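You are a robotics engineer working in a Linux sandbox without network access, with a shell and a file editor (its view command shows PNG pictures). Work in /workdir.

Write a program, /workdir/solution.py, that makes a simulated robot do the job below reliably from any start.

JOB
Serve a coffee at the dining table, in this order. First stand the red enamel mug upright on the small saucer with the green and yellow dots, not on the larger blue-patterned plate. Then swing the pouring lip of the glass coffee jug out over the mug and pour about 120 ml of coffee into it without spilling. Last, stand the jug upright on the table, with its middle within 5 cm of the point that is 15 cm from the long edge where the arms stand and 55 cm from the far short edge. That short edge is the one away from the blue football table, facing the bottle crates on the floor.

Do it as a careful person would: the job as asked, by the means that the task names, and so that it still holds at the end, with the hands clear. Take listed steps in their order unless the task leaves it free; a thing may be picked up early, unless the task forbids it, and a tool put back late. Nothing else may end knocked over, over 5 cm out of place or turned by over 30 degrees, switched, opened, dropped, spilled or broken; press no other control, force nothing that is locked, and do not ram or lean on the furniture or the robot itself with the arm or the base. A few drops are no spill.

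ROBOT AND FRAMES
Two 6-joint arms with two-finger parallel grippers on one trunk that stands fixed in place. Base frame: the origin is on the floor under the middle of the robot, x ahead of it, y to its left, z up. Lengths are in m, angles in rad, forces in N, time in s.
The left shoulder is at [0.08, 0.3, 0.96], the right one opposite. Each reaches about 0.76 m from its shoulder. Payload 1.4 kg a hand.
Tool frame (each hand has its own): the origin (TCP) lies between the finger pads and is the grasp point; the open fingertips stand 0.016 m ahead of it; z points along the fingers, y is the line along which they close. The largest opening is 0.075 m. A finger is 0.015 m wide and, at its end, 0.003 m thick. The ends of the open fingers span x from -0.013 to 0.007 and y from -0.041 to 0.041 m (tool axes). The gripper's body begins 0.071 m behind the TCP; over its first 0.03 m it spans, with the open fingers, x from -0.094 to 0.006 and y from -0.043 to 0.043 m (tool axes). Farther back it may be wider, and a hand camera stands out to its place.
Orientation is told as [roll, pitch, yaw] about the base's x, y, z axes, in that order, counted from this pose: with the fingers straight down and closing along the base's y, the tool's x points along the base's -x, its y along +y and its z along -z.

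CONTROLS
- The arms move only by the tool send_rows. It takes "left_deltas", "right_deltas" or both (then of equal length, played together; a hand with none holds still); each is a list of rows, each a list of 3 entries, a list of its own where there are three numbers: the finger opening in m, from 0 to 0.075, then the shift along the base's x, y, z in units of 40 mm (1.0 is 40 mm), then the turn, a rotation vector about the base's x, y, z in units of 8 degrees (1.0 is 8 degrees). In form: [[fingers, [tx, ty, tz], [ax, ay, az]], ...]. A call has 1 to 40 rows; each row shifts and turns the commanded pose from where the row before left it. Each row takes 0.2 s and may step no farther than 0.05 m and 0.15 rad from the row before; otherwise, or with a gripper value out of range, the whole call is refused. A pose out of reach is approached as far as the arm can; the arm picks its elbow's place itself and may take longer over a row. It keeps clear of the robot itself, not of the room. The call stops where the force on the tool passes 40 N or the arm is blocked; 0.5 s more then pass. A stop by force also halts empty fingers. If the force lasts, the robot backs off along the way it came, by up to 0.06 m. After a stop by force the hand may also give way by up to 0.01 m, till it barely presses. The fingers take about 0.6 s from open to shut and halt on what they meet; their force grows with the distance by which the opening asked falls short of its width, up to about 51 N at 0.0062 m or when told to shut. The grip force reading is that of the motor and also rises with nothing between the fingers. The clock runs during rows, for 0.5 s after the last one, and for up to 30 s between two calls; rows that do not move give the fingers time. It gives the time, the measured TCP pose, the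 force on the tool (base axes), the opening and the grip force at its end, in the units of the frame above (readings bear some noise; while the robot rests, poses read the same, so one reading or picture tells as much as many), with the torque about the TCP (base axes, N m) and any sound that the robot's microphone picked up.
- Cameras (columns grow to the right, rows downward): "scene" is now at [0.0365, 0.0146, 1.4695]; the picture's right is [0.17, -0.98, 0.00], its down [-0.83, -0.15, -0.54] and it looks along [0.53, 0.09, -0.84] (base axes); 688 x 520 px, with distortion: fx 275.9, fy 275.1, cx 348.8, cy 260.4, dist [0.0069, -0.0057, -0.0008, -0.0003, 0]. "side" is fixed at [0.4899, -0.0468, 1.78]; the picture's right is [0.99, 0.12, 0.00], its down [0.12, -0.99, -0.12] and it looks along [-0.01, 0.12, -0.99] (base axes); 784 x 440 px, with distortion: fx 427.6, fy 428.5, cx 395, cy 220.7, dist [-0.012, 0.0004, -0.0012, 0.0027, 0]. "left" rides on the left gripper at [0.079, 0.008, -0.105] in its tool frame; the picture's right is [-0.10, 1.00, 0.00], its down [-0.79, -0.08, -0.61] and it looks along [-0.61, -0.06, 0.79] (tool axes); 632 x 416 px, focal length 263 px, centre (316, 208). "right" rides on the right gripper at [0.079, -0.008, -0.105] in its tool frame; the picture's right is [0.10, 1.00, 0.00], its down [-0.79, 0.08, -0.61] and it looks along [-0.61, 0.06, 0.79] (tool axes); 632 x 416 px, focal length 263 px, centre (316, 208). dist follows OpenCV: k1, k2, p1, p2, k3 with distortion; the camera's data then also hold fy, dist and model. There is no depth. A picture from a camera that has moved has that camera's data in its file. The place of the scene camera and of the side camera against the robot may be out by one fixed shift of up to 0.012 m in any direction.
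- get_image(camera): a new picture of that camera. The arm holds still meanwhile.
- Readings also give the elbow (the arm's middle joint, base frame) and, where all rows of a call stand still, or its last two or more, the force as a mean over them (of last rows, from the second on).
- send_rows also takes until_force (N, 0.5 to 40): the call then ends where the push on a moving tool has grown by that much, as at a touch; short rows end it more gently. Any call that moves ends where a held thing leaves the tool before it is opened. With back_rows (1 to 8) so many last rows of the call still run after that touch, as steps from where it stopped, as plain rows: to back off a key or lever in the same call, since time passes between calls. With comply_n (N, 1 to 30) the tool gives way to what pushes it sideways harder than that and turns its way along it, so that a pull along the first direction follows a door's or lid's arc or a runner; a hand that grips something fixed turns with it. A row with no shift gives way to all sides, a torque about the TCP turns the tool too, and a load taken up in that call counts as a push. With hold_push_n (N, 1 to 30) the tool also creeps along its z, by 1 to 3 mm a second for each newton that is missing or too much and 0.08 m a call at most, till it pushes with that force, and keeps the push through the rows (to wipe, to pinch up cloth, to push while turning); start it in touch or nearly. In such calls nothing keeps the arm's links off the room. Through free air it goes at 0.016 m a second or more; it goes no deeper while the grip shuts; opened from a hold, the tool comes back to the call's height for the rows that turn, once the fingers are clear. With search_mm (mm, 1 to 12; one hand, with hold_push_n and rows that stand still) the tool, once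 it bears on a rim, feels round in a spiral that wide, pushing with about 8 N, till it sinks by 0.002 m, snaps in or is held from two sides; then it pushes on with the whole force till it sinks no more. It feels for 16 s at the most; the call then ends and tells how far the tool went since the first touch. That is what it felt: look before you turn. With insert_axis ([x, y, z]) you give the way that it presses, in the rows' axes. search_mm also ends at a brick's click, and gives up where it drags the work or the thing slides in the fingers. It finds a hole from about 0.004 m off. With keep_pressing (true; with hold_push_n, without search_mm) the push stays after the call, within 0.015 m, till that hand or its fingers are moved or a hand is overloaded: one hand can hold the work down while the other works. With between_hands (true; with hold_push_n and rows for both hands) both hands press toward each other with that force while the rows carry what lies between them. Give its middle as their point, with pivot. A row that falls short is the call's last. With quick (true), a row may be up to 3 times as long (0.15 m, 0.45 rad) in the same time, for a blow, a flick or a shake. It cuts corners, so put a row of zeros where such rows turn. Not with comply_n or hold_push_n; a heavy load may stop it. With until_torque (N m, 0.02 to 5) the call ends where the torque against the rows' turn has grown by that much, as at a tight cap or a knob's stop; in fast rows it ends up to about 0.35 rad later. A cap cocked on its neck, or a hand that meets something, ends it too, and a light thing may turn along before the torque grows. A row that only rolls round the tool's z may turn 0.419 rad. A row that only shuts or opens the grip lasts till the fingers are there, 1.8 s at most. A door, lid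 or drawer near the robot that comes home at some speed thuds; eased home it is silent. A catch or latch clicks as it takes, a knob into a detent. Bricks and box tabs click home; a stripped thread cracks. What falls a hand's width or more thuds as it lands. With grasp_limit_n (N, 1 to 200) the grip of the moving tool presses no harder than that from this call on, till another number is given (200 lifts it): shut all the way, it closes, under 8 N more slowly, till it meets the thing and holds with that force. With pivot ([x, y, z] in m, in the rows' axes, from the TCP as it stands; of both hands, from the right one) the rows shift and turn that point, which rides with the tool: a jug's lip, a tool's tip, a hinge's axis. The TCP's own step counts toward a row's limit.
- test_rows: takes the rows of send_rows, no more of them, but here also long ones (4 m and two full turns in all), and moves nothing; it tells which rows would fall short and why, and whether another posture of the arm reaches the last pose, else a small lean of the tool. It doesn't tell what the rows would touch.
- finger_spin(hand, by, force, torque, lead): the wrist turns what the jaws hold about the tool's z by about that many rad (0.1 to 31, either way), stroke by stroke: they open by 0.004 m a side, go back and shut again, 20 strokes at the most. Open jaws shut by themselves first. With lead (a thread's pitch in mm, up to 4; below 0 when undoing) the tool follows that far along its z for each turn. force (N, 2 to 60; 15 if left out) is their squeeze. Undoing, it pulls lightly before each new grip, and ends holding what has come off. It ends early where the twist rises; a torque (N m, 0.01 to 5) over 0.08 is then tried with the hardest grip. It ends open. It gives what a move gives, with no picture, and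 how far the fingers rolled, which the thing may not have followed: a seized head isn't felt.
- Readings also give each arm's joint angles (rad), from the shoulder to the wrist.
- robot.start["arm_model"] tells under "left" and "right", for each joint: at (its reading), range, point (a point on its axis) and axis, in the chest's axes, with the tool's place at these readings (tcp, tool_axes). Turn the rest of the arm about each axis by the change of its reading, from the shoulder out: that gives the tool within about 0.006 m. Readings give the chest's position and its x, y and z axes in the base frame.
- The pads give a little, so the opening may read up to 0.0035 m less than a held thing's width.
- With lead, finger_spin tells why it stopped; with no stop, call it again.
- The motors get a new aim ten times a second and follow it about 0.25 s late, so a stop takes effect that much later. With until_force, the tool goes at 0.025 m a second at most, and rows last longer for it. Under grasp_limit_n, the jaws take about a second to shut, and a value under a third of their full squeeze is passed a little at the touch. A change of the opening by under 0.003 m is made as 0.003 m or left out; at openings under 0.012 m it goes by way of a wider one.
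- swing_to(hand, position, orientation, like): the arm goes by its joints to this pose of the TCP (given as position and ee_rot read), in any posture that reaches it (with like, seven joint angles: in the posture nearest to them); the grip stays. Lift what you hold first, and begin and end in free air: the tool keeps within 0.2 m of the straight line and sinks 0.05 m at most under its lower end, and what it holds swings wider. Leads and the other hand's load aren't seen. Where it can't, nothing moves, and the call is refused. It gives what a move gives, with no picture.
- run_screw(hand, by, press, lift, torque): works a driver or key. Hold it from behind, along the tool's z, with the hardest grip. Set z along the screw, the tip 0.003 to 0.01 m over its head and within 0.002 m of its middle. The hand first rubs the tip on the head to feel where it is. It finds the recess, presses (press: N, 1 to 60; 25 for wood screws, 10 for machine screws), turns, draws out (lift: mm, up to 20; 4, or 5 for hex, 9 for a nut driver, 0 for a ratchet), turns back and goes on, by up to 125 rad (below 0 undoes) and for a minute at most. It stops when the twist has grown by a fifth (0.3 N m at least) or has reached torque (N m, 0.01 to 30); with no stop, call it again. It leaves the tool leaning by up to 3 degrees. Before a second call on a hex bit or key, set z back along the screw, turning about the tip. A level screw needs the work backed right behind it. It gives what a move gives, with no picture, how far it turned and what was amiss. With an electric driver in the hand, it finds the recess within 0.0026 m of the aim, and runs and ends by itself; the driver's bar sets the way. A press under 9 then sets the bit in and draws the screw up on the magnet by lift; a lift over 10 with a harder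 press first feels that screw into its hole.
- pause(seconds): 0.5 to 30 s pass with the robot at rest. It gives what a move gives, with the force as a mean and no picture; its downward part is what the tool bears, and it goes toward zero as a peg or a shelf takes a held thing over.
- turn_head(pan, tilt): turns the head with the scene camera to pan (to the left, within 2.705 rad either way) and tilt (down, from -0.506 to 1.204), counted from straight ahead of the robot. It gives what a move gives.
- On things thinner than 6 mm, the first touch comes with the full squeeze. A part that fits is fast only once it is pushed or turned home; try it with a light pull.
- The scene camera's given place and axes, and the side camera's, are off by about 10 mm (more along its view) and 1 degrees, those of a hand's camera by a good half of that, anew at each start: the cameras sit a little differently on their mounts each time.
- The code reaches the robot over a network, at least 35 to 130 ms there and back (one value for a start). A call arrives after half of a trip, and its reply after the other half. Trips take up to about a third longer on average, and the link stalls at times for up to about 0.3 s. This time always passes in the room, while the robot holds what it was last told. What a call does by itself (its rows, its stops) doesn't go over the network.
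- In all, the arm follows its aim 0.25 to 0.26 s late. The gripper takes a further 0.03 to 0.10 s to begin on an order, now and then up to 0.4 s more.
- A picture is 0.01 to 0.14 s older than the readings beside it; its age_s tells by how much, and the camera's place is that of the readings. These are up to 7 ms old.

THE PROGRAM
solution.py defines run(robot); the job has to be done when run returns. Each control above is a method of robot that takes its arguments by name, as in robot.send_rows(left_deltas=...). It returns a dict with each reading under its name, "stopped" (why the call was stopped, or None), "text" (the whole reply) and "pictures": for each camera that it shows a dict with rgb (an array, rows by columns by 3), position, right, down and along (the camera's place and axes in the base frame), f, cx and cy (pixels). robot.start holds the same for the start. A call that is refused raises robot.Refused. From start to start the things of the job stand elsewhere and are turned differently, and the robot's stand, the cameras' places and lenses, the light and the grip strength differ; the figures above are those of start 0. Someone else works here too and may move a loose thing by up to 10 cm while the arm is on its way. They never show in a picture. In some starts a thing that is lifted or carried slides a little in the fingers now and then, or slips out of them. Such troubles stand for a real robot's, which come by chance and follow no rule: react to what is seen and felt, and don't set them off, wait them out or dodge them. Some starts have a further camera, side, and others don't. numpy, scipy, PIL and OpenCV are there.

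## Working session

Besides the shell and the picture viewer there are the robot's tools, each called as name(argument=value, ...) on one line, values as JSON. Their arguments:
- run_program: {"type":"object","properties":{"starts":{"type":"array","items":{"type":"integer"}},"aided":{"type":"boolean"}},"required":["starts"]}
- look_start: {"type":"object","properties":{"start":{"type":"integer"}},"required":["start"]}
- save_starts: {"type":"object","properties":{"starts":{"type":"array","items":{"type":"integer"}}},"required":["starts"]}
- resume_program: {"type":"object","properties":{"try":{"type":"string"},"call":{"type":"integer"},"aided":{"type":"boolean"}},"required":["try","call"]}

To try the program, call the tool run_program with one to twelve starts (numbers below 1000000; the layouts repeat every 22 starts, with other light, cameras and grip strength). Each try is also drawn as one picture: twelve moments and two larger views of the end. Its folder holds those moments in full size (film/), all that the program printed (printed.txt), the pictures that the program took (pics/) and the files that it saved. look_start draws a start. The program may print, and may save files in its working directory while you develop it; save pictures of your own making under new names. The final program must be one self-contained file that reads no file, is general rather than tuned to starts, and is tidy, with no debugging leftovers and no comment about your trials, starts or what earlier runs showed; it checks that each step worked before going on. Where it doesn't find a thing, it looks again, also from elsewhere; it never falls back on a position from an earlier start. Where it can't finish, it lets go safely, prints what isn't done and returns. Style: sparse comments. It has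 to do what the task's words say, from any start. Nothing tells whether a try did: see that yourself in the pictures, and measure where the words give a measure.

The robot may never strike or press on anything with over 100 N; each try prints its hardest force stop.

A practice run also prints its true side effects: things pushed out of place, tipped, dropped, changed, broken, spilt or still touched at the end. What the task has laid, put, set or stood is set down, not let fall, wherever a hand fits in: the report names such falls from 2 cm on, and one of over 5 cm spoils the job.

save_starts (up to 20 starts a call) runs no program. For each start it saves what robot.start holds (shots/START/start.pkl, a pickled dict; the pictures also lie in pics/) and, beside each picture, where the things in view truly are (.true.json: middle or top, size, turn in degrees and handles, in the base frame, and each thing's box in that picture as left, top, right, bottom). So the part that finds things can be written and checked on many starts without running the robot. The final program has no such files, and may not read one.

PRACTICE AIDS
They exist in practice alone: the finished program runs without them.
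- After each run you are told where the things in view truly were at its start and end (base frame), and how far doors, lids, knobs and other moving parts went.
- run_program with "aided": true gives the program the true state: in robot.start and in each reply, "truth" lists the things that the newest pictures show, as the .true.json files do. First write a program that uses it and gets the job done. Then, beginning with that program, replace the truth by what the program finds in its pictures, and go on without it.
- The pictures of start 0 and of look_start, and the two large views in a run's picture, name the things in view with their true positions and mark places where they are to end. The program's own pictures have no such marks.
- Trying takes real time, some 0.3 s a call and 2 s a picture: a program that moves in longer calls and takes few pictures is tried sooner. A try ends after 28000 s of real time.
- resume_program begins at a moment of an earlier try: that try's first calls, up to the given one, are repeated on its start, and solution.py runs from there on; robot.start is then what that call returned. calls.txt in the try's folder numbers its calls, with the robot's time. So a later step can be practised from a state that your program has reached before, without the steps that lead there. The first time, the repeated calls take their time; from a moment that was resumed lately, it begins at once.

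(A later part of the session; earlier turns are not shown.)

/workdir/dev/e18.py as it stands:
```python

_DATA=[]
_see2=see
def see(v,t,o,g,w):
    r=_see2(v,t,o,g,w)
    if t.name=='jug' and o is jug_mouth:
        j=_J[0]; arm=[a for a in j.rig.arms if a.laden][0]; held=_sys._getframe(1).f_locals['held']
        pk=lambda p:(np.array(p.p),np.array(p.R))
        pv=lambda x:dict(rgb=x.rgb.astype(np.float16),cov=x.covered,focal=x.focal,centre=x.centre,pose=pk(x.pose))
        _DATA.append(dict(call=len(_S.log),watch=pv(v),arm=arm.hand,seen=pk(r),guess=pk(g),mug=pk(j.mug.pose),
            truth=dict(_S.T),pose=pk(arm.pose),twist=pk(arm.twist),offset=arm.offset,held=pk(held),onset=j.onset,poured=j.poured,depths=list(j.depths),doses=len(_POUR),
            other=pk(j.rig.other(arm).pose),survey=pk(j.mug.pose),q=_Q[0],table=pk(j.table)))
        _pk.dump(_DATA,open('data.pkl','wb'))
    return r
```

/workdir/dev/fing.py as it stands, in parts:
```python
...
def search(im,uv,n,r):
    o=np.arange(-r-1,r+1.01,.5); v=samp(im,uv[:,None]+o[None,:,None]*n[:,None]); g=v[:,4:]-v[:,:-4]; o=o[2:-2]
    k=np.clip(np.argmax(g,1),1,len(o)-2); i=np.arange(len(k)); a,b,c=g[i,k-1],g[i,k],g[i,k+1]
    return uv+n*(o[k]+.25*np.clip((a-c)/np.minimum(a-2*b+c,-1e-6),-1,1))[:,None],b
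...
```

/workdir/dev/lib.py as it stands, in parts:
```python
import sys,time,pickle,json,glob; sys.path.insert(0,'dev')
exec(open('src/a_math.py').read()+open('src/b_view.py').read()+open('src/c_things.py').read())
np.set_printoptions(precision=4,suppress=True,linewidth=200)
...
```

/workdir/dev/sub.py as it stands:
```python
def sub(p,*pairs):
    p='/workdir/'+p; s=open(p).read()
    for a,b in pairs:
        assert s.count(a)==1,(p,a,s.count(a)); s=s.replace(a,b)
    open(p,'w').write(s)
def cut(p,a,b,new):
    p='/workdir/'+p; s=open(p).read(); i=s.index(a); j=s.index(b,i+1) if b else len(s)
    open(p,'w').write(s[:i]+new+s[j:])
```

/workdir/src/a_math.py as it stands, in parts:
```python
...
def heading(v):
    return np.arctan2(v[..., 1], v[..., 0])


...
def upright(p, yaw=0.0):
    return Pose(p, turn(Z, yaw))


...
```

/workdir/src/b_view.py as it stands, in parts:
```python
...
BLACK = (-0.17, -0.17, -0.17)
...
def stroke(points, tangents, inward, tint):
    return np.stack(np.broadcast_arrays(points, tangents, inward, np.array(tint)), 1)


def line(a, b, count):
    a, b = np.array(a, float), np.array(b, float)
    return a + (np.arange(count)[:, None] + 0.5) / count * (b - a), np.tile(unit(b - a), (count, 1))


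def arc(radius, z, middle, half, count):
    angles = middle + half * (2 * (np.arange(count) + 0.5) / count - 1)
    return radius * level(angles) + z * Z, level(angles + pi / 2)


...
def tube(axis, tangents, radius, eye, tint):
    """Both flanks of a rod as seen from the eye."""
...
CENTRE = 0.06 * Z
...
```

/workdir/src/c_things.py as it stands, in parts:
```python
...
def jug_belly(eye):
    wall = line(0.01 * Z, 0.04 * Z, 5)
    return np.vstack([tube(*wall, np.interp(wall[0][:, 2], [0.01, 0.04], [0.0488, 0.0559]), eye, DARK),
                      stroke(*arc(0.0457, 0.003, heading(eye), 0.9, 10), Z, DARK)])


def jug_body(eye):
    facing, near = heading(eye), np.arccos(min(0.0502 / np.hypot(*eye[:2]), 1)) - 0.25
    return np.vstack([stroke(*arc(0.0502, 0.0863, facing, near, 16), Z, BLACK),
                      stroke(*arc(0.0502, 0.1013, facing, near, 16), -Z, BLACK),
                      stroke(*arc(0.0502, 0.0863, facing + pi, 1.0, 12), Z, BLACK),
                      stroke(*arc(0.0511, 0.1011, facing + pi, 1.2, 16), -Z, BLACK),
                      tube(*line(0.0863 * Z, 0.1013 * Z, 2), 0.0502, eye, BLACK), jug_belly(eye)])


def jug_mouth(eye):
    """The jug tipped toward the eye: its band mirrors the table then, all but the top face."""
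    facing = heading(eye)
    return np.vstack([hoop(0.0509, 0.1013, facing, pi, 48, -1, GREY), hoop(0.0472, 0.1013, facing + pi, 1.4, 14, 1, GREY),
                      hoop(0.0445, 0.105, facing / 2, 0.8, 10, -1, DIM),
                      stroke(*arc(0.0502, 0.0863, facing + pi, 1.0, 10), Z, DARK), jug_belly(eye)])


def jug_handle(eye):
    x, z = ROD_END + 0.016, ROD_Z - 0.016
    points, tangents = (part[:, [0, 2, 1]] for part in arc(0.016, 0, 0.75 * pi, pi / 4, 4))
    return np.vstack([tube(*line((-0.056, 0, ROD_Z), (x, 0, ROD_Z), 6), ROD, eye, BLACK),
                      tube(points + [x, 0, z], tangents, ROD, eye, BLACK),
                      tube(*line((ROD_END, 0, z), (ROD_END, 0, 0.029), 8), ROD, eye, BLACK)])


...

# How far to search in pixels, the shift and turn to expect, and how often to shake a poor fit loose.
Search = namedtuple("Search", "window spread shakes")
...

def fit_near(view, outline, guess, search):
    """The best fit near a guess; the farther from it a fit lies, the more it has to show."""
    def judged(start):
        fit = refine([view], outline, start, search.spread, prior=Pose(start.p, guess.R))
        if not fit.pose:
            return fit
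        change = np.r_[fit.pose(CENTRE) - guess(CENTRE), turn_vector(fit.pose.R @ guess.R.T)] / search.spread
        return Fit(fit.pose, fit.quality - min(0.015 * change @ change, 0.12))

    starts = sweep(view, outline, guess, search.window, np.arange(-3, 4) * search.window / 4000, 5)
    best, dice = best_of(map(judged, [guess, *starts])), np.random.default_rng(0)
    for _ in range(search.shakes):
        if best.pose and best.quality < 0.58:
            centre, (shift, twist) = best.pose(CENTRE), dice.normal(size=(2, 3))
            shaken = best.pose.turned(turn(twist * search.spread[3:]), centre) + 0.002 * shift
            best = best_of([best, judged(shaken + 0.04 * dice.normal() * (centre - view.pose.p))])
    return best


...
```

```bash
cd /workdir && cat > /tmp/v.py <<'EOF'
def body_v(lim,nb=16):
    def body(eye):
        facing, out = heading(eye), np.hypot(*eye[:2]); near=np.arccos(min(0.0502/out,1))-0.25
        P=[stroke(*arc(0.0502,0.0863,facing,near,nb),Z,BLACK),stroke(*arc(0.0502,0.1013,facing,near,nb),-Z,BLACK),tube(*line(0.0863*Z,0.1013*Z,2),0.0502,eye,BLACK),jug_belly(eye)]
        if eye[2]-0.1>lim*out: P+=[stroke(*arc(0.0502,0.0863,facing+pi,1.0,12),Z,BLACK),stroke(*arc(0.0511,0.1011,facing+pi,1.2,16),-Z,BLACK)]
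        return np.vstack(P)
    return lambda eye:np.vstack([body(eye),jug_handle(eye)])
_sweep=sweep
def turning(angles):
    global sweep
    def sweep(view,outline,guess,window,ranges,count,pivot=CENTRE):
        if window<50: return _sweep(view,outline,guess,window,ranges,count,pivot)
        return [p for a in angles for p in _sweep(view,outline,guess@upright(0*Z,a),window,ranges,4,pivot)]
EOF
export OMP_NUM_THREADS=1; (python3 dev/t_takes.py "exec(open('/tmp/v.py').read())" "chain_eval(H,body_v(0.35),'nofar',(0,1,2))" > /tmp/o1 &
python3 dev/t_takes.py "exec(open('/tmp/v.py').read())" "turning((-0.09,0,0.09)); chain_eval(H,body_v(0.35),'nofar+turn',(0,1,2))" > /tmp/o2; wait); cat /tmp/o1 /tmp/o2
```

```text
nofar 32 q [0.59 0.58 0.54 0.49 0.47] min [0.53 0.52 0.47 0.39 0.32] jump [19.2  3.   2.4  2.4  3.5] bad 7 shift [0.3 0.9 1. ] [1.8 3.6 7.3]
     055_start32:59 s0 q[0.58 0.55 0.55 0.43 0.53] j[21.  1.  2.  3. 10.]
     055_start32:59 s2 q[0.27 0.34] j[77.  4.]
     055_start32:89 s2 q[0.37 0.  ] j[55. 99.]
     060_start32:67 s1 q[0.32 0.24] j[32.  9.]
     060_start32:67 s2 q[0.26 0.25] j[69.  2.]
     060_start32:75 s2 q[0.26 0.35] j[29.  4.]
     060_start32:104 s2 q[0.44 0.15] j[106.   7.]
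nofar+turn 32 q [0.59 0.58 0.54 0.49 0.47] min [0.53 0.52 0.47 0.39 0.32] jump [19.2  3.   2.3  2.3  3.5] bad 2 shift [0.2 1.  1.1] [2.  3.6 7.4]
     055_start32:59 s0 q[0.58 0.55 0.55 0.43 0.53] j[21.  1.  2.  3. 10.]
     060_start32:104 s2 q[0.45 0.17] j[103.   2.]
```

```bash
cd /workdir && cat > /tmp/p.py <<'EOF'
exec(open('/workdir/dev/sub.py').read())
cut('src/c_things.py','def jug_body','def jug_mouth','''def jug_body(eye):
    """The far side of the band shows only from above."""
    facing, out = heading(eye), np.hypot(*eye[:2])
    near = np.arccos(min(0.0502 / out, 1)) - 0.25
    far = [stroke(*arc(0.0502, 0.0863, facing + pi, 1.0, 12), Z, BLACK),
           stroke(*arc(0.0511, 0.1011, facing + pi, 1.2, 16), -Z, BLACK)]
    return np.vstack([stroke(*arc(0.0502, 0.0863, facing, near, 16), Z, BLACK),
                      stroke(*arc(0.0502, 0.1013, facing, near, 16), -Z, BLACK),
                      tube(*line(0.0863 * Z, 0.1013 * Z, 2), 0.0502, eye, BLACK), jug_belly(eye),
                      *(far if eye[2] > 0.1 + 0.35 * out else [])])


''')
cut('src/c_things.py','# How far to search','def fit_near','''# How far to search in pixels and in yaw, the shift and turn to expect, and how often to shake a poor fit loose.
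Search = namedtuple("Search", "window yaws spread shakes")
FROM_ABOVE = Search(12, [0], np.array([0.02, 0.02, 0.003, 0.02, 0.02, 0.02]), 0)
FIRST_LOOK = Search(90, [0, -0.09, 0.09], np.array([0.03, 0.03, 0.03, 0.06, 0.06, 0.12]), 30)
NEXT_LOOK = Search(22, [0], np.array([0.006, 0.006, 0.006, 0.04, 0.04, 0.04]), 20)


''')
sub('src/c_things.py',("""    starts = sweep(view, outline, guess, search.window, np.arange(-3, 4) * search.window / 4000, 5)
""","""    ranges = np.arange(-3, 4) * search.window / 4000
    starts = [start for yaw in search.yaws
              for start in sweep(view, outline, guess @ upright(0 * Z, yaw), search.window, ranges, 5)]
"""))
EOF
python3 /tmp/p.py; export OMP_NUM_THREADS=1; (python3 dev/t_takes.py "chain_eval(R,Jug().outline,'rim',(0,2))" > /tmp/o1 &
python3 dev/t_takes.py "chain_eval(M,Mug().outline,'mug',(0,2))" > /tmp/o2; wait); cat /tmp/o1 /tmp/o2; ./mk dev/hook.py dev/e18.py
```

```text
rim 40 q [0.59 0.57 0.61 0.62 0.55] min [0.5  0.49 0.44 0.49 0.37] jump [14.8  3.3  2.9  1.7  3.9] bad 1 shift [0.1 0.1 0.1] [2.4 0.8 2.3]
     055_start32:164 s0 q[0.58 0.54 0.58 0.56 0.38] j[14.  4.  4.  5. 12.]
mug 29 q [0.69 0.64 0.55 0.47 0.45] min [0.57 0.47 0.39 0.36 0.27] jump [13.9  2.1  1.7  1.4  4.3] bad 5 shift [-0.1 -0.   0.1] [0.7 0.2 0.7]
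     053_start23:15 s0 q[0.73 0.14] j[17.  5.]
     053_start23:15 s2 q[0.73 0.14] j[13.  4.]
     053_start24:43 s0 q[0.57 0.47 0.39 0.36 0.27] j[7. 1. 3. 3. 9.]
     055_start40:15 s0 q[0.71 0.12] j[14.  7.]
     055_start40:15 s2 q[0.71 0.11] j[23.  5.]
```

run_program(starts=[34,41,42,43,44,45,46,47,48,49,50,51], aided=true)

```text
start 34: the program ran to its end; ended at 253 s after 129 calls; force stops 0; side effects: none; picture: runs/061_start34/film.png
truly, at the start (base frame, m): enamel mug middle [0.588, 0.334, 0.799], turned -110.0 degrees; painted saucer middle [0.555, 0.06, 0.772], turned -23.0 degrees; coffee jug middle [0.689, -0.202, 0.812], turned -91.0 degrees; dining table top [0.85, -0.15, 0.76], turned 0.0 degrees; four-six domino middle [0.573, -0.525, 0.765], turned 146.0 degrees; six-six domino middle [0.652, -0.514, 0.765], turned -169.0 degrees; blue-rimmed glass middle [0.675, 0.47, 0.818], turned 10.0 degrees; blank-one domino middle [0.578, -0.606, 0.765], turned -111.0 degrees; one-three domino middle [0.66, -0.598, 0.765], turned 95.0 degrees; blank-two domino middle [0.735, -0.518, 0.765], turned 143.0 degrees; one-two domino middle [0.586, -0.686, 0.765], turned 72.0 degrees
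truly, at the end (base frame, m): enamel mug middle [0.534, 0.051, 0.807], turned -157.0 degrees; painted saucer middle [0.555, 0.06, 0.772], turned -23.0 degrees; coffee jug middle [0.561, -0.332, 0.812], turned 15.0 degrees; dining table top [0.85, -0.15, 0.76], turned 0.0 degrees; four-six domino middle [0.573, -0.525, 0.765], turned 146.0 degrees; blank-one domino middle [0.578, -0.606, 0.765], turned -111.0 degrees
[16] the mug has been moved
[129] END cpu 42 ml [0, 89] 116

start 41: the program ran to its end; ended at 204 s after 102 calls; force stops 0; side effects: none; picture: runs/061_start41/film.png
truly, at the start (base frame, m): enamel mug middle [0.585, 0.147, 0.799], turned -97.0 degrees; painted saucer middle [0.459, -0.161, 0.772], turned -123.0 degrees; coffee jug middle [0.57, -0.466, 0.812], turned -3.0 degrees; dining table top [0.8, -0.35, 0.76], turned 0.0 degrees; blue-rimmed glass middle [0.625, 0.27, 0.818], turned 10.0 degrees; palm basket middle [0.8, -0.195, 0.796], turned 0.0 degrees; tostada middle [0.8, -0.195, 0.783], turned -180.0 degrees
truly, at the end (base frame, m): enamel mug middle [0.434, -0.165, 0.807], turned -164.0 degrees; painted saucer middle [0.459, -0.161, 0.772], turned -123.0 degrees; coffee jug middle [0.511, -0.525, 0.812], turned -40.0 degrees; dining table top [0.8, -0.35, 0.76], turned 0.0 degrees; four-six domino middle [0.523, -0.725, 0.765], turned 146.0 degrees
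[19] the mug is not where it was expected
[102] END cpu 32 ml [0, 92] 115

start 42: the program ran to its end; ended at 235 s after 117 calls; force stops 0; side effects: none; picture: runs/061_start42/film.png
truly, at the start (base frame, m): enamel mug middle [0.522, -0.006, 0.799], turned -1.0 degrees; painted saucer middle [0.486, -0.161, 0.772], turned 69.0 degrees; coffee jug middle [0.467, -0.447, 0.812], turned 173.0 degrees; dining table top [0.8, -0.2, 0.76], turned 0.0 degrees; four-six domino middle [0.523, -0.575, 0.765], turned 146.0 degrees; six-six domino middle [0.602, -0.564, 0.765], turned -169.0 degrees; blank-one domino middle [0.528, -0.656, 0.765], turned -111.0 degrees; blank-two domino middle [0.685, -0.568, 0.765], turned 143.0 degrees; citronella candle middle [0.8, 0.25, 0.802], turned 0.0 degrees; palm basket middle [0.8, -0.239, 0.796], turned 0.0 degrees; tostada middle [0.8, -0.239, 0.783], turned -180.0 degrees; tostada middle [0.8, -0.239, 0.779], turned 0.0 degrees; tostada middle [0.8, -0.239, 0.775], turned 36.0 degrees; tostada middle [0.8, -0.239, 0.771], turned -144.0 degrees; one-three domino middle [0.61, -0.648, 0.765], turned 95.0 degrees
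truly, at the end (base frame, m): enamel mug middle [0.494, -0.154, 0.807], turned -10.0 degrees; painted saucer middle [0.486, -0.161, 0.772], turned 69.0 degrees; coffee jug middle [0.513, -0.378, 0.812], turned 7.0 degrees; dining table top [0.8, -0.2, 0.76], turned 0.0 degrees; four-six domino middle [0.523, -0.575, 0.765], turned 146.0 degrees; blank-one domino middle [0.528, -0.656, 0.765], turned -111.0 degrees
[117] END cpu 40 ml [0, 48, 106] 116

start 43: the program ran to its end; ended at 330 s after 176 calls; force stops 0; side effects: none; picture: runs/061_start43/film.png
truly, at the start (base frame, m): enamel mug middle [0.607, 0.286, 0.799], turned -71.0 degrees; painted saucer middle [0.546, 0.055, 0.772], turned -82.0 degrees; coffee jug middle [0.594, -0.184, 0.812], turned -28.0 degrees; dining table top [0.9, -0.05, 0.76], turned 0.0 degrees; blank-one domino middle [0.628, -0.506, 0.765], turned -111.0 degrees; six-six domino middle [0.702, -0.414, 0.765], turned -169.0 degrees; one-two domino middle [0.636, -0.586, 0.765], turned 72.0 degrees; green chilli sauce bottle middle [0.808, 0.28, 0.837], turned -90.0 degrees; blank-two domino middle [0.785, -0.418, 0.765], turned 143.0 degrees; blue-rimmed glass middle [0.725, 0.57, 0.818], turned 10.0 degrees; two-five domino middle [0.713, -0.583, 0.765], turned 116.0 degrees; two-six domino middle [0.625, -0.668, 0.765], turned 58.0 degrees
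truly, at the end (base frame, m): enamel mug middle [0.561, 0.038, 0.807], turned -17.0 degrees; painted saucer middle [0.546, 0.048, 0.772], turned -82.0 degrees; coffee jug middle [0.619, -0.22, 0.812], turned -72.0 degrees; dining table top [0.9, -0.05, 0.76], turned 0.0 degrees
[79] the jug cannot be carried with this grip
[99] the jug cannot be carried with this grip
[117] the right arm stopped: stopped in row 13 (right hand): the held thing left the tool; the commanded pose is now the measured one
[176] END cpu 53 ml [0, 74] 118

start 44: the program ran to its end; ended at 156 s after 81 calls; force stops 0; side effects: none; picture: runs/061_start44/film.png
truly, at the start (base frame, m): enamel mug middle [0.479, 0.267, 0.799], turned -42.0 degrees; painted saucer middle [0.509, 0.034, 0.772], turned -30.0 degrees; coffee jug middle [0.663, -0.167, 0.812], turned -56.0 degrees; dining table top [0.813, 0.177, 0.76], turned 45.0 degrees; green chilli sauce bottle middle [0.558, 0.388, 0.837], turned -45.0 degrees; citronella candle middle [0.495, 0.495, 0.802], turned 45.0 degrees; blue-rimmed glass middle [0.251, 0.491, 0.818], turned 55.0 degrees; palm basket middle [0.721, 0.226, 0.796], turned 45.0 degrees; tostada middle [0.721, 0.225, 0.783], turned -135.0 degrees; tostada middle [0.72, 0.225, 0.779], turned 45.0 degrees; tostada middle [0.721, 0.225, 0.775], turned 81.0 degrees; tostada middle [0.72, 0.226, 0.771], turned -99.0 degrees; tostada middle [0.721, 0.226, 0.767], turned -171.0 degrees
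truly, at the end (base frame, m): enamel mug middle [0.521, 0.039, 0.807], turned 39.0 degrees; painted saucer middle [0.509, 0.034, 0.772], turned -30.0 degrees; coffee jug middle [0.732, -0.151, 0.812], turned -34.0 degrees; dining table top [0.813, 0.177, 0.76], turned 45.0 degrees; blue-rimmed glass middle [0.251, 0.491, 0.818], turned 55.0 degrees; citronella candle middle [0.495, 0.495, 0.802], turned 45.0 degrees; green chilli sauce bottle middle [0.558, 0.388, 0.837], turned -45.0 degrees; blue-rimmed glass middle [0.499, 0.739, 0.818], turned -136.0 degrees
[81] END cpu 28 ml [0, 49, 110] 117

start 45: the program ran to its end; ended at 148 s after 121 calls; force stops 0; side effects: none; picture: runs/061_start45/film.png
truly, at the start (base frame, m): enamel mug middle [0.534, 0.272, 0.799], turned 64.0 degrees; painted saucer middle [0.551, 0.085, 0.772], turned -96.0 degrees; coffee jug middle [0.558, -0.121, 0.812], turned -1.0 degrees; dining table top [0.9, -0.05, 0.76], turned 0.0 degrees; four-six domino middle [0.623, -0.425, 0.765], turned 146.0 degrees; blank-one domino middle [0.628, -0.506, 0.765], turned -111.0 degrees; six-six domino middle [0.702, -0.414, 0.765], turned -169.0 degrees; one-three domino middle [0.71, -0.498, 0.765], turned 95.0 degrees; green chilli sauce bottle middle [0.781, 0.28, 0.837], turned -90.0 degrees; one-two domino middle [0.636, -0.586, 0.765], turned 72.0 degrees; blank-two domino middle [0.785, -0.418, 0.765], turned 143.0 degrees; blue-rimmed glass middle [0.725, 0.57, 0.818], turned 10.0 degrees; two-five domino middle [0.713, -0.583, 0.765], turned 116.0 degrees; two-six domino middle [0.625, -0.668, 0.765], turned 58.0 degrees
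truly, at the end (base frame, m): enamel mug middle [0.533, 0.217, 0.805], turned 56.0 degrees; painted saucer middle [0.551, 0.085, 0.772], turned -96.0 degrees; coffee jug middle [0.558, -0.121, 0.812], turned -1.0 degrees; dining table top [0.9, -0.05, 0.76], turned 0.0 degrees
[29] the left arm stopped: stopped in row 15 (left hand): the held thing left the tool; the commanded pose is now the measured one
[41] the mug is not to be seen standing on the table
[51] the mug is not to be seen standing on the table
[61] the mug is not to be seen standing on the table
[71] the mug is not to be seen standing on the table
[81] the mug is not to be seen standing on the table
[91] the mug is not to be seen standing on the table
[101] the mug is not to be seen standing on the table
[111] the mug is not to be seen standing on the table
[121] the mug is not to be seen standing on the table
[121] Not done: the mug is not on the saucer
[121] Not done: the coffee is not poured
[121] Not done: the jug is not in its place
[121] END cpu 39 ml [] 0

start 46: the program ran to its end; ended at 237 s after 122 calls; force stops 0; side effects: none; picture: runs/061_start46/film.png
truly, at the start (base frame, m): enamel mug middle [0.516, 0.253, 0.799], turned -177.0 degrees; painted saucer middle [0.576, -0.089, 0.772], turned -133.0 degrees; coffee jug middle [0.666, -0.274, 0.812], turned -89.0 degrees; dining table top [0.85, -0.15, 0.76], turned 0.0 degrees; four-six domino middle [0.573, -0.525, 0.765], turned 146.0 degrees; six-six domino middle [0.652, -0.514, 0.765], turned -169.0 degrees; blank-one domino middle [0.578, -0.606, 0.765], turned -111.0 degrees; one-three domino middle [0.66, -0.598, 0.765], turned 95.0 degrees; blank-two domino middle [0.735, -0.518, 0.765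], turned 143.0 degrees; one-two domino middle [0.586, -0.686, 0.765], turned 72.0 degrees
truly, at the end (base frame, m): enamel mug middle [0.556, -0.092, 0.807], turned 175.0 degrees; painted saucer middle [0.576, -0.089, 0.772], turned -133.0 degrees; coffee jug middle [0.587, -0.325, 0.812], turned 26.0 degrees; dining table top [0.85, -0.15, 0.76], turned 0.0 degrees; four-six domino middle [0.573, -0.525, 0.765], turned 146.0 degrees; blank-one domino middle [0.578, -0.606, 0.765], turned -111.0 degrees
[18] the mug is not where it was expected
[122] END cpu 42 ml [5, 80] 116

start 47: the program ran to its end; ended at 280 s after 138 calls; force stops 0; side effects: none; picture: runs/061_start47/film.png
truly, at the start (base frame, m): enamel mug middle [0.653, 0.267, 0.799], turned 140.0 degrees; painted saucer middle [0.543, -0.04, 0.772], turned 166.0 degrees; coffee jug middle [0.5, -0.261, 0.812], turned -151.0 degrees; dining table top [0.85, -0.15, 0.76], turned 0.0 degrees; four-six domino middle [0.573, -0.525, 0.765], turned 146.0 degrees; blue-rimmed glass middle [0.675, 0.47, 0.818], turned 10.0 degrees; six-six domino middle [0.652, -0.514, 0.765], turned -169.0 degrees; blank-one domino middle [0.578, -0.606, 0.765], turned -111.0 degrees; one-three domino middle [0.66, -0.598, 0.765], turned 95.0 degrees; blank-two domino middle [0.735, -0.518, 0.765], turned 143.0 degrees; one-two domino middle [0.586, -0.686, 0.765], turned 72.0 degrees
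truly, at the end (base frame, m): enamel mug middle [0.524, -0.044, 0.807], turned 175.0 degrees; painted saucer middle [0.543, -0.04, 0.772], turned 166.0 degrees; coffee jug middle [0.566, -0.328, 0.812], turned -70.0 degrees; dining table top [0.85, -0.15, 0.76], turned 0.0 degrees; four-six domino middle [0.573, -0.525, 0.765], turned 146.0 degrees; blank-one domino middle [0.578, -0.606, 0.765], turned -111.0 degrees
[77] the right arm stopped: stopped in row 11 (right hand): the held thing left the tool; the commanded pose is now the measured one
[102] the load has slipped in the right hand
[138] END cpu 43 ml [0, 78] 116

start 48: the program ran to its end; ended at 194 s after 95 calls; force stops 0; side effects: none; picture: runs/061_start48/film.png
truly, at the start (base frame, m): enamel mug middle [0.631, 0.414, 0.799], turned -62.0 degrees; painted saucer middle [0.533, 0.186, 0.772], turned -159.0 degrees; coffee jug middle [0.682, -0.104, 0.812], turned 77.0 degrees; four-six domino middle [0.573, -0.375, 0.765], turned 146.0 degrees; blank-one domino middle [0.578, -0.456, 0.765], turned -111.0 degrees; six-six domino middle [0.652, -0.364, 0.765], turned -169.0 degrees; one-three domino middle [0.66, -0.448, 0.765], turned 95.0 degrees; one-two domino middle [0.586, -0.536, 0.765], turned 72.0 degrees; blank-two domino middle [0.735, -0.368, 0.765], turned 143.0 degrees; two-five domino middle [0.663, -0.533, 0.765], turned 116.0 degrees; two-six domino middle [0.575, -0.618, 0.765], turned 58.0 degrees; three-four domino middle [0.736, -0.45, 0.765], turned 100.0 degrees; blue-rimmed glass middle [0.675, 0.62, 0.818], turned 10.0 degrees; blank-three domino middle [0.735, -0.527, 0.765], turned 155.0 degrees; three-three domino middle [0.814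, -0.367, 0.765], turned 149.0 degrees; two-two domino middle [0.666, -0.627, 0.765], turned -17.0 degrees
truly, at the end (base frame, m): enamel mug middle [0.542, 0.169, 0.807], turned -22.0 degrees; painted saucer middle [0.533, 0.186, 0.772], turned -159.0 degrees; coffee jug middle [0.574, -0.152, 0.812], turned -147.0 degrees; blank-one domino middle [0.578, -0.456, 0.765], turned -111.0 degrees; four-six domino middle [0.573, -0.375, 0.765], turned 146.0 degrees; one-two domino middle [0.586, -0.536, 0.765], turned 72.0 degrees; two-six domino middle [0.575, -0.618, 0.765], turned 58.0 degrees
[95] END cpu 30 ml [0, 58] 116

start 49: the program ran to its end; ended at 269 s after 145 calls; force stops 0; side effects: domino was pushed out of place; picture: runs/061_start49/film.png
truly, at the start (base frame, m): enamel mug middle [0.539, 0.303, 0.799], turned -49.0 degrees; painted saucer middle [0.556, 0.112, 0.772], turned -117.0 degrees; coffee jug middle [0.627, -0.161, 0.812], turned 55.0 degrees; dining table top [0.9, -0.05, 0.76], turned 0.0 degrees; four-six domino middle [0.623, -0.425, 0.765], turned 146.0 degrees; blank-one domino middle [0.628, -0.506, 0.765], turned -111.0 degrees; six-six domino middle [0.702, -0.414, 0.765], turned -169.0 degrees; one-three domino middle [0.71, -0.498, 0.765], turned 95.0 degrees; one-two domino middle [0.636, -0.586, 0.765], turned 72.0 degrees; blank-two domino middle [0.785, -0.418, 0.765], turned 143.0 degrees; blue-rimmed glass middle [0.725, 0.57, 0.818], turned 10.0 degrees; two-five domino middle [0.713, -0.583, 0.765], turned 116.0 degrees; two-six domino middle [0.625, -0.668, 0.765], turned 58.0 degrees
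truly, at the end (base frame, m): enamel mug middle [0.57, 0.099, 0.807], turned -10.0 degrees; painted saucer middle [0.556, 0.112, 0.772], turned -117.0 degrees; coffee jug middle [0.614, -0.236, 0.812], turned -49.0 degrees; dining table top [0.9, -0.05, 0.76], turned 0.0 degrees; four-six domino middle [0.601, -0.473, 0.765], turned 176.0 degrees
[18] the mug is not where it was expected
[123] the right arm stopped: stopped in row 15 (right hand): the held thing left the tool; the commanded pose is now the measured one
[145] END cpu 46 ml [0, 76] 114

start 50: the program ran to its end; ended at 212 s after 107 calls; force stops 0; side effects: none; picture: runs/061_start50/film.png
truly, at the start (base frame, m): enamel mug middle [0.62, 0.31, 0.799], turned 22.0 degrees; painted saucer middle [0.525, 0.087, 0.772], turned 150.0 degrees; coffee jug middle [0.556, -0.18, 0.812], turned 146.0 degrees; dining table top [0.85, -0.1, 0.76], turned 0.0 degrees; four-six domino middle [0.573, -0.475, 0.765], turned 146.0 degrees; six-six domino middle [0.652, -0.464, 0.765], turned -169.0 degrees; blank-one domino middle [0.578, -0.556, 0.765], turned -111.0 degrees; blue-rimmed glass middle [0.675, 0.52, 0.818], turned 10.0 degrees; one-three domino middle [0.66, -0.548, 0.765], turned 95.0 degrees; blank-two domino middle [0.735, -0.468, 0.765], turned 143.0 degrees; one-two domino middle [0.586, -0.636, 0.765], turned 72.0 degrees; three-four domino middle [0.736, -0.55, 0.765], turned 100.0 degrees; two-five domino middle [0.663, -0.633, 0.765], turned 116.0 degrees
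truly, at the end (base frame, m): enamel mug middle [0.539, 0.086, 0.807], turned 20.0 degrees; painted saucer middle [0.525, 0.087, 0.772], turned 150.0 degrees; coffee jug middle [0.587, -0.285, 0.812], turned 23.0 degrees; dining table top [0.85, -0.1, 0.76], turned 0.0 degrees; four-six domino middle [0.573, -0.475, 0.765], turned 146.0 degrees; blank-one domino middle [0.578, -0.556, 0.765], turned -111.0 degrees
[15] the mug has been moved
[107] END cpu 34 ml [0, 69] 117

start 51: the program ran to its end; ended at 220 s after 116 calls; force stops 0; side effects: none; picture: runs/061_start51/film.png
truly, at the start (base frame, m): enamel mug middle [0.528, 0.284, 0.799], turned -92.0 degrees; painted saucer middle [0.553, 0.043, 0.772], turned -14.0 degrees; coffee jug middle [0.616, -0.261, 0.812], turned -128.0 degrees; dining table top [0.9, -0.15, 0.76], turned 0.0 degrees; four-six domino middle [0.623, -0.525, 0.765], turned 146.0 degrees; six-six domino middle [0.702, -0.514, 0.765], turned -169.0 degrees; blank-one domino middle [0.628, -0.606, 0.765], turned -111.0 degrees; green chilli sauce bottle middle [0.781, 0.18, 0.837], turned -90.0 degrees; one-three domino middle [0.71, -0.598, 0.765], turned 95.0 degrees
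truly, at the end (base frame, m): enamel mug middle [0.535, 0.031, 0.807], turned -172.0 degrees; painted saucer middle [0.553, 0.043, 0.772], turned -14.0 degrees; coffee jug middle [0.607, -0.327, 0.812], turned 13.0 degrees; dining table top [0.9, -0.15, 0.76], turned 0.0 degrees
[116] END cpu 34 ml [0, 69] 121
```

```bash
cd /workdir && wc -l src/*.py && ls runs | tail -15 && grep -v "  see\|  ml" runs/061_start45/trace.txt | head -60
```

```text
  218 src/a_math.py
  228 src/b_view.py
  273 src/c_things.py
  167 src/d_rig.py
  259 src/e_plan.py
  370 src/f_job.py
 1515 total
060_start36
060_start39
060_start40
061_start34
061_start41
061_start42
061_start43
061_start44
061_start45
061_start46
061_start47
061_start48
061_start49
061_start50
061_start51
[5 4s] mount left q0.88
[10 9s] mount right q0.91
[12 10s] table (0.891 -0.053 0.760 y0 t0) q0.41
[13 10s] survey mug(0.533 0.254 0.760 y63 t0) saucer(0.555 0.082 0.760 y0 t0) jug(0.561 -0.099 0.760 y90 t0) goal [ 0.62  -0.222] depth 43.5
[13 10s] shift mug left cost 0.3 dip 50 head -35 -> (0.555 0.082 0.768 y3 t0) True
[28 30s] took mug left w 0.0055 off [ 1 -5 -1] [ 0. -0.  0.] offset [-14   2  -1]
[29 34s] !! [('stopp', 'stopped in row 15 (left hand): the held thing left the tool; the commanded pose is now the measured one')]
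[29 34s] >>> the left arm stopped: stopped in row 15 (left hand): the held thing left the tool; the commanded pose is now the measured one
[41 52s] >>> the mug is not to be seen standing on the table
[51 64s] >>> the mug is not to be seen standing on the table
[61 76s] >>> the mug is not to be seen standing on the table
[71 88s] >>> the mug is not to be seen standing on the table
[81 100s] >>> the mug is not to be seen standing on the table
[91 112s] >>> the mug is not to be seen standing on the table
[101 124s] >>> the mug is not to be seen standing on the table
[111 136s] >>> the mug is not to be seen standing on the table
[121 148s] >>> the mug is not to be seen standing on the table
[121 148s] >>> Not done: the mug is not on the saucer
[121 148s] >>> Not done: the coffee is not poured
[121 148s] >>> Not done: the jug is not in its place
[121 148s] >>> END cpu 39 ml [] 0
```

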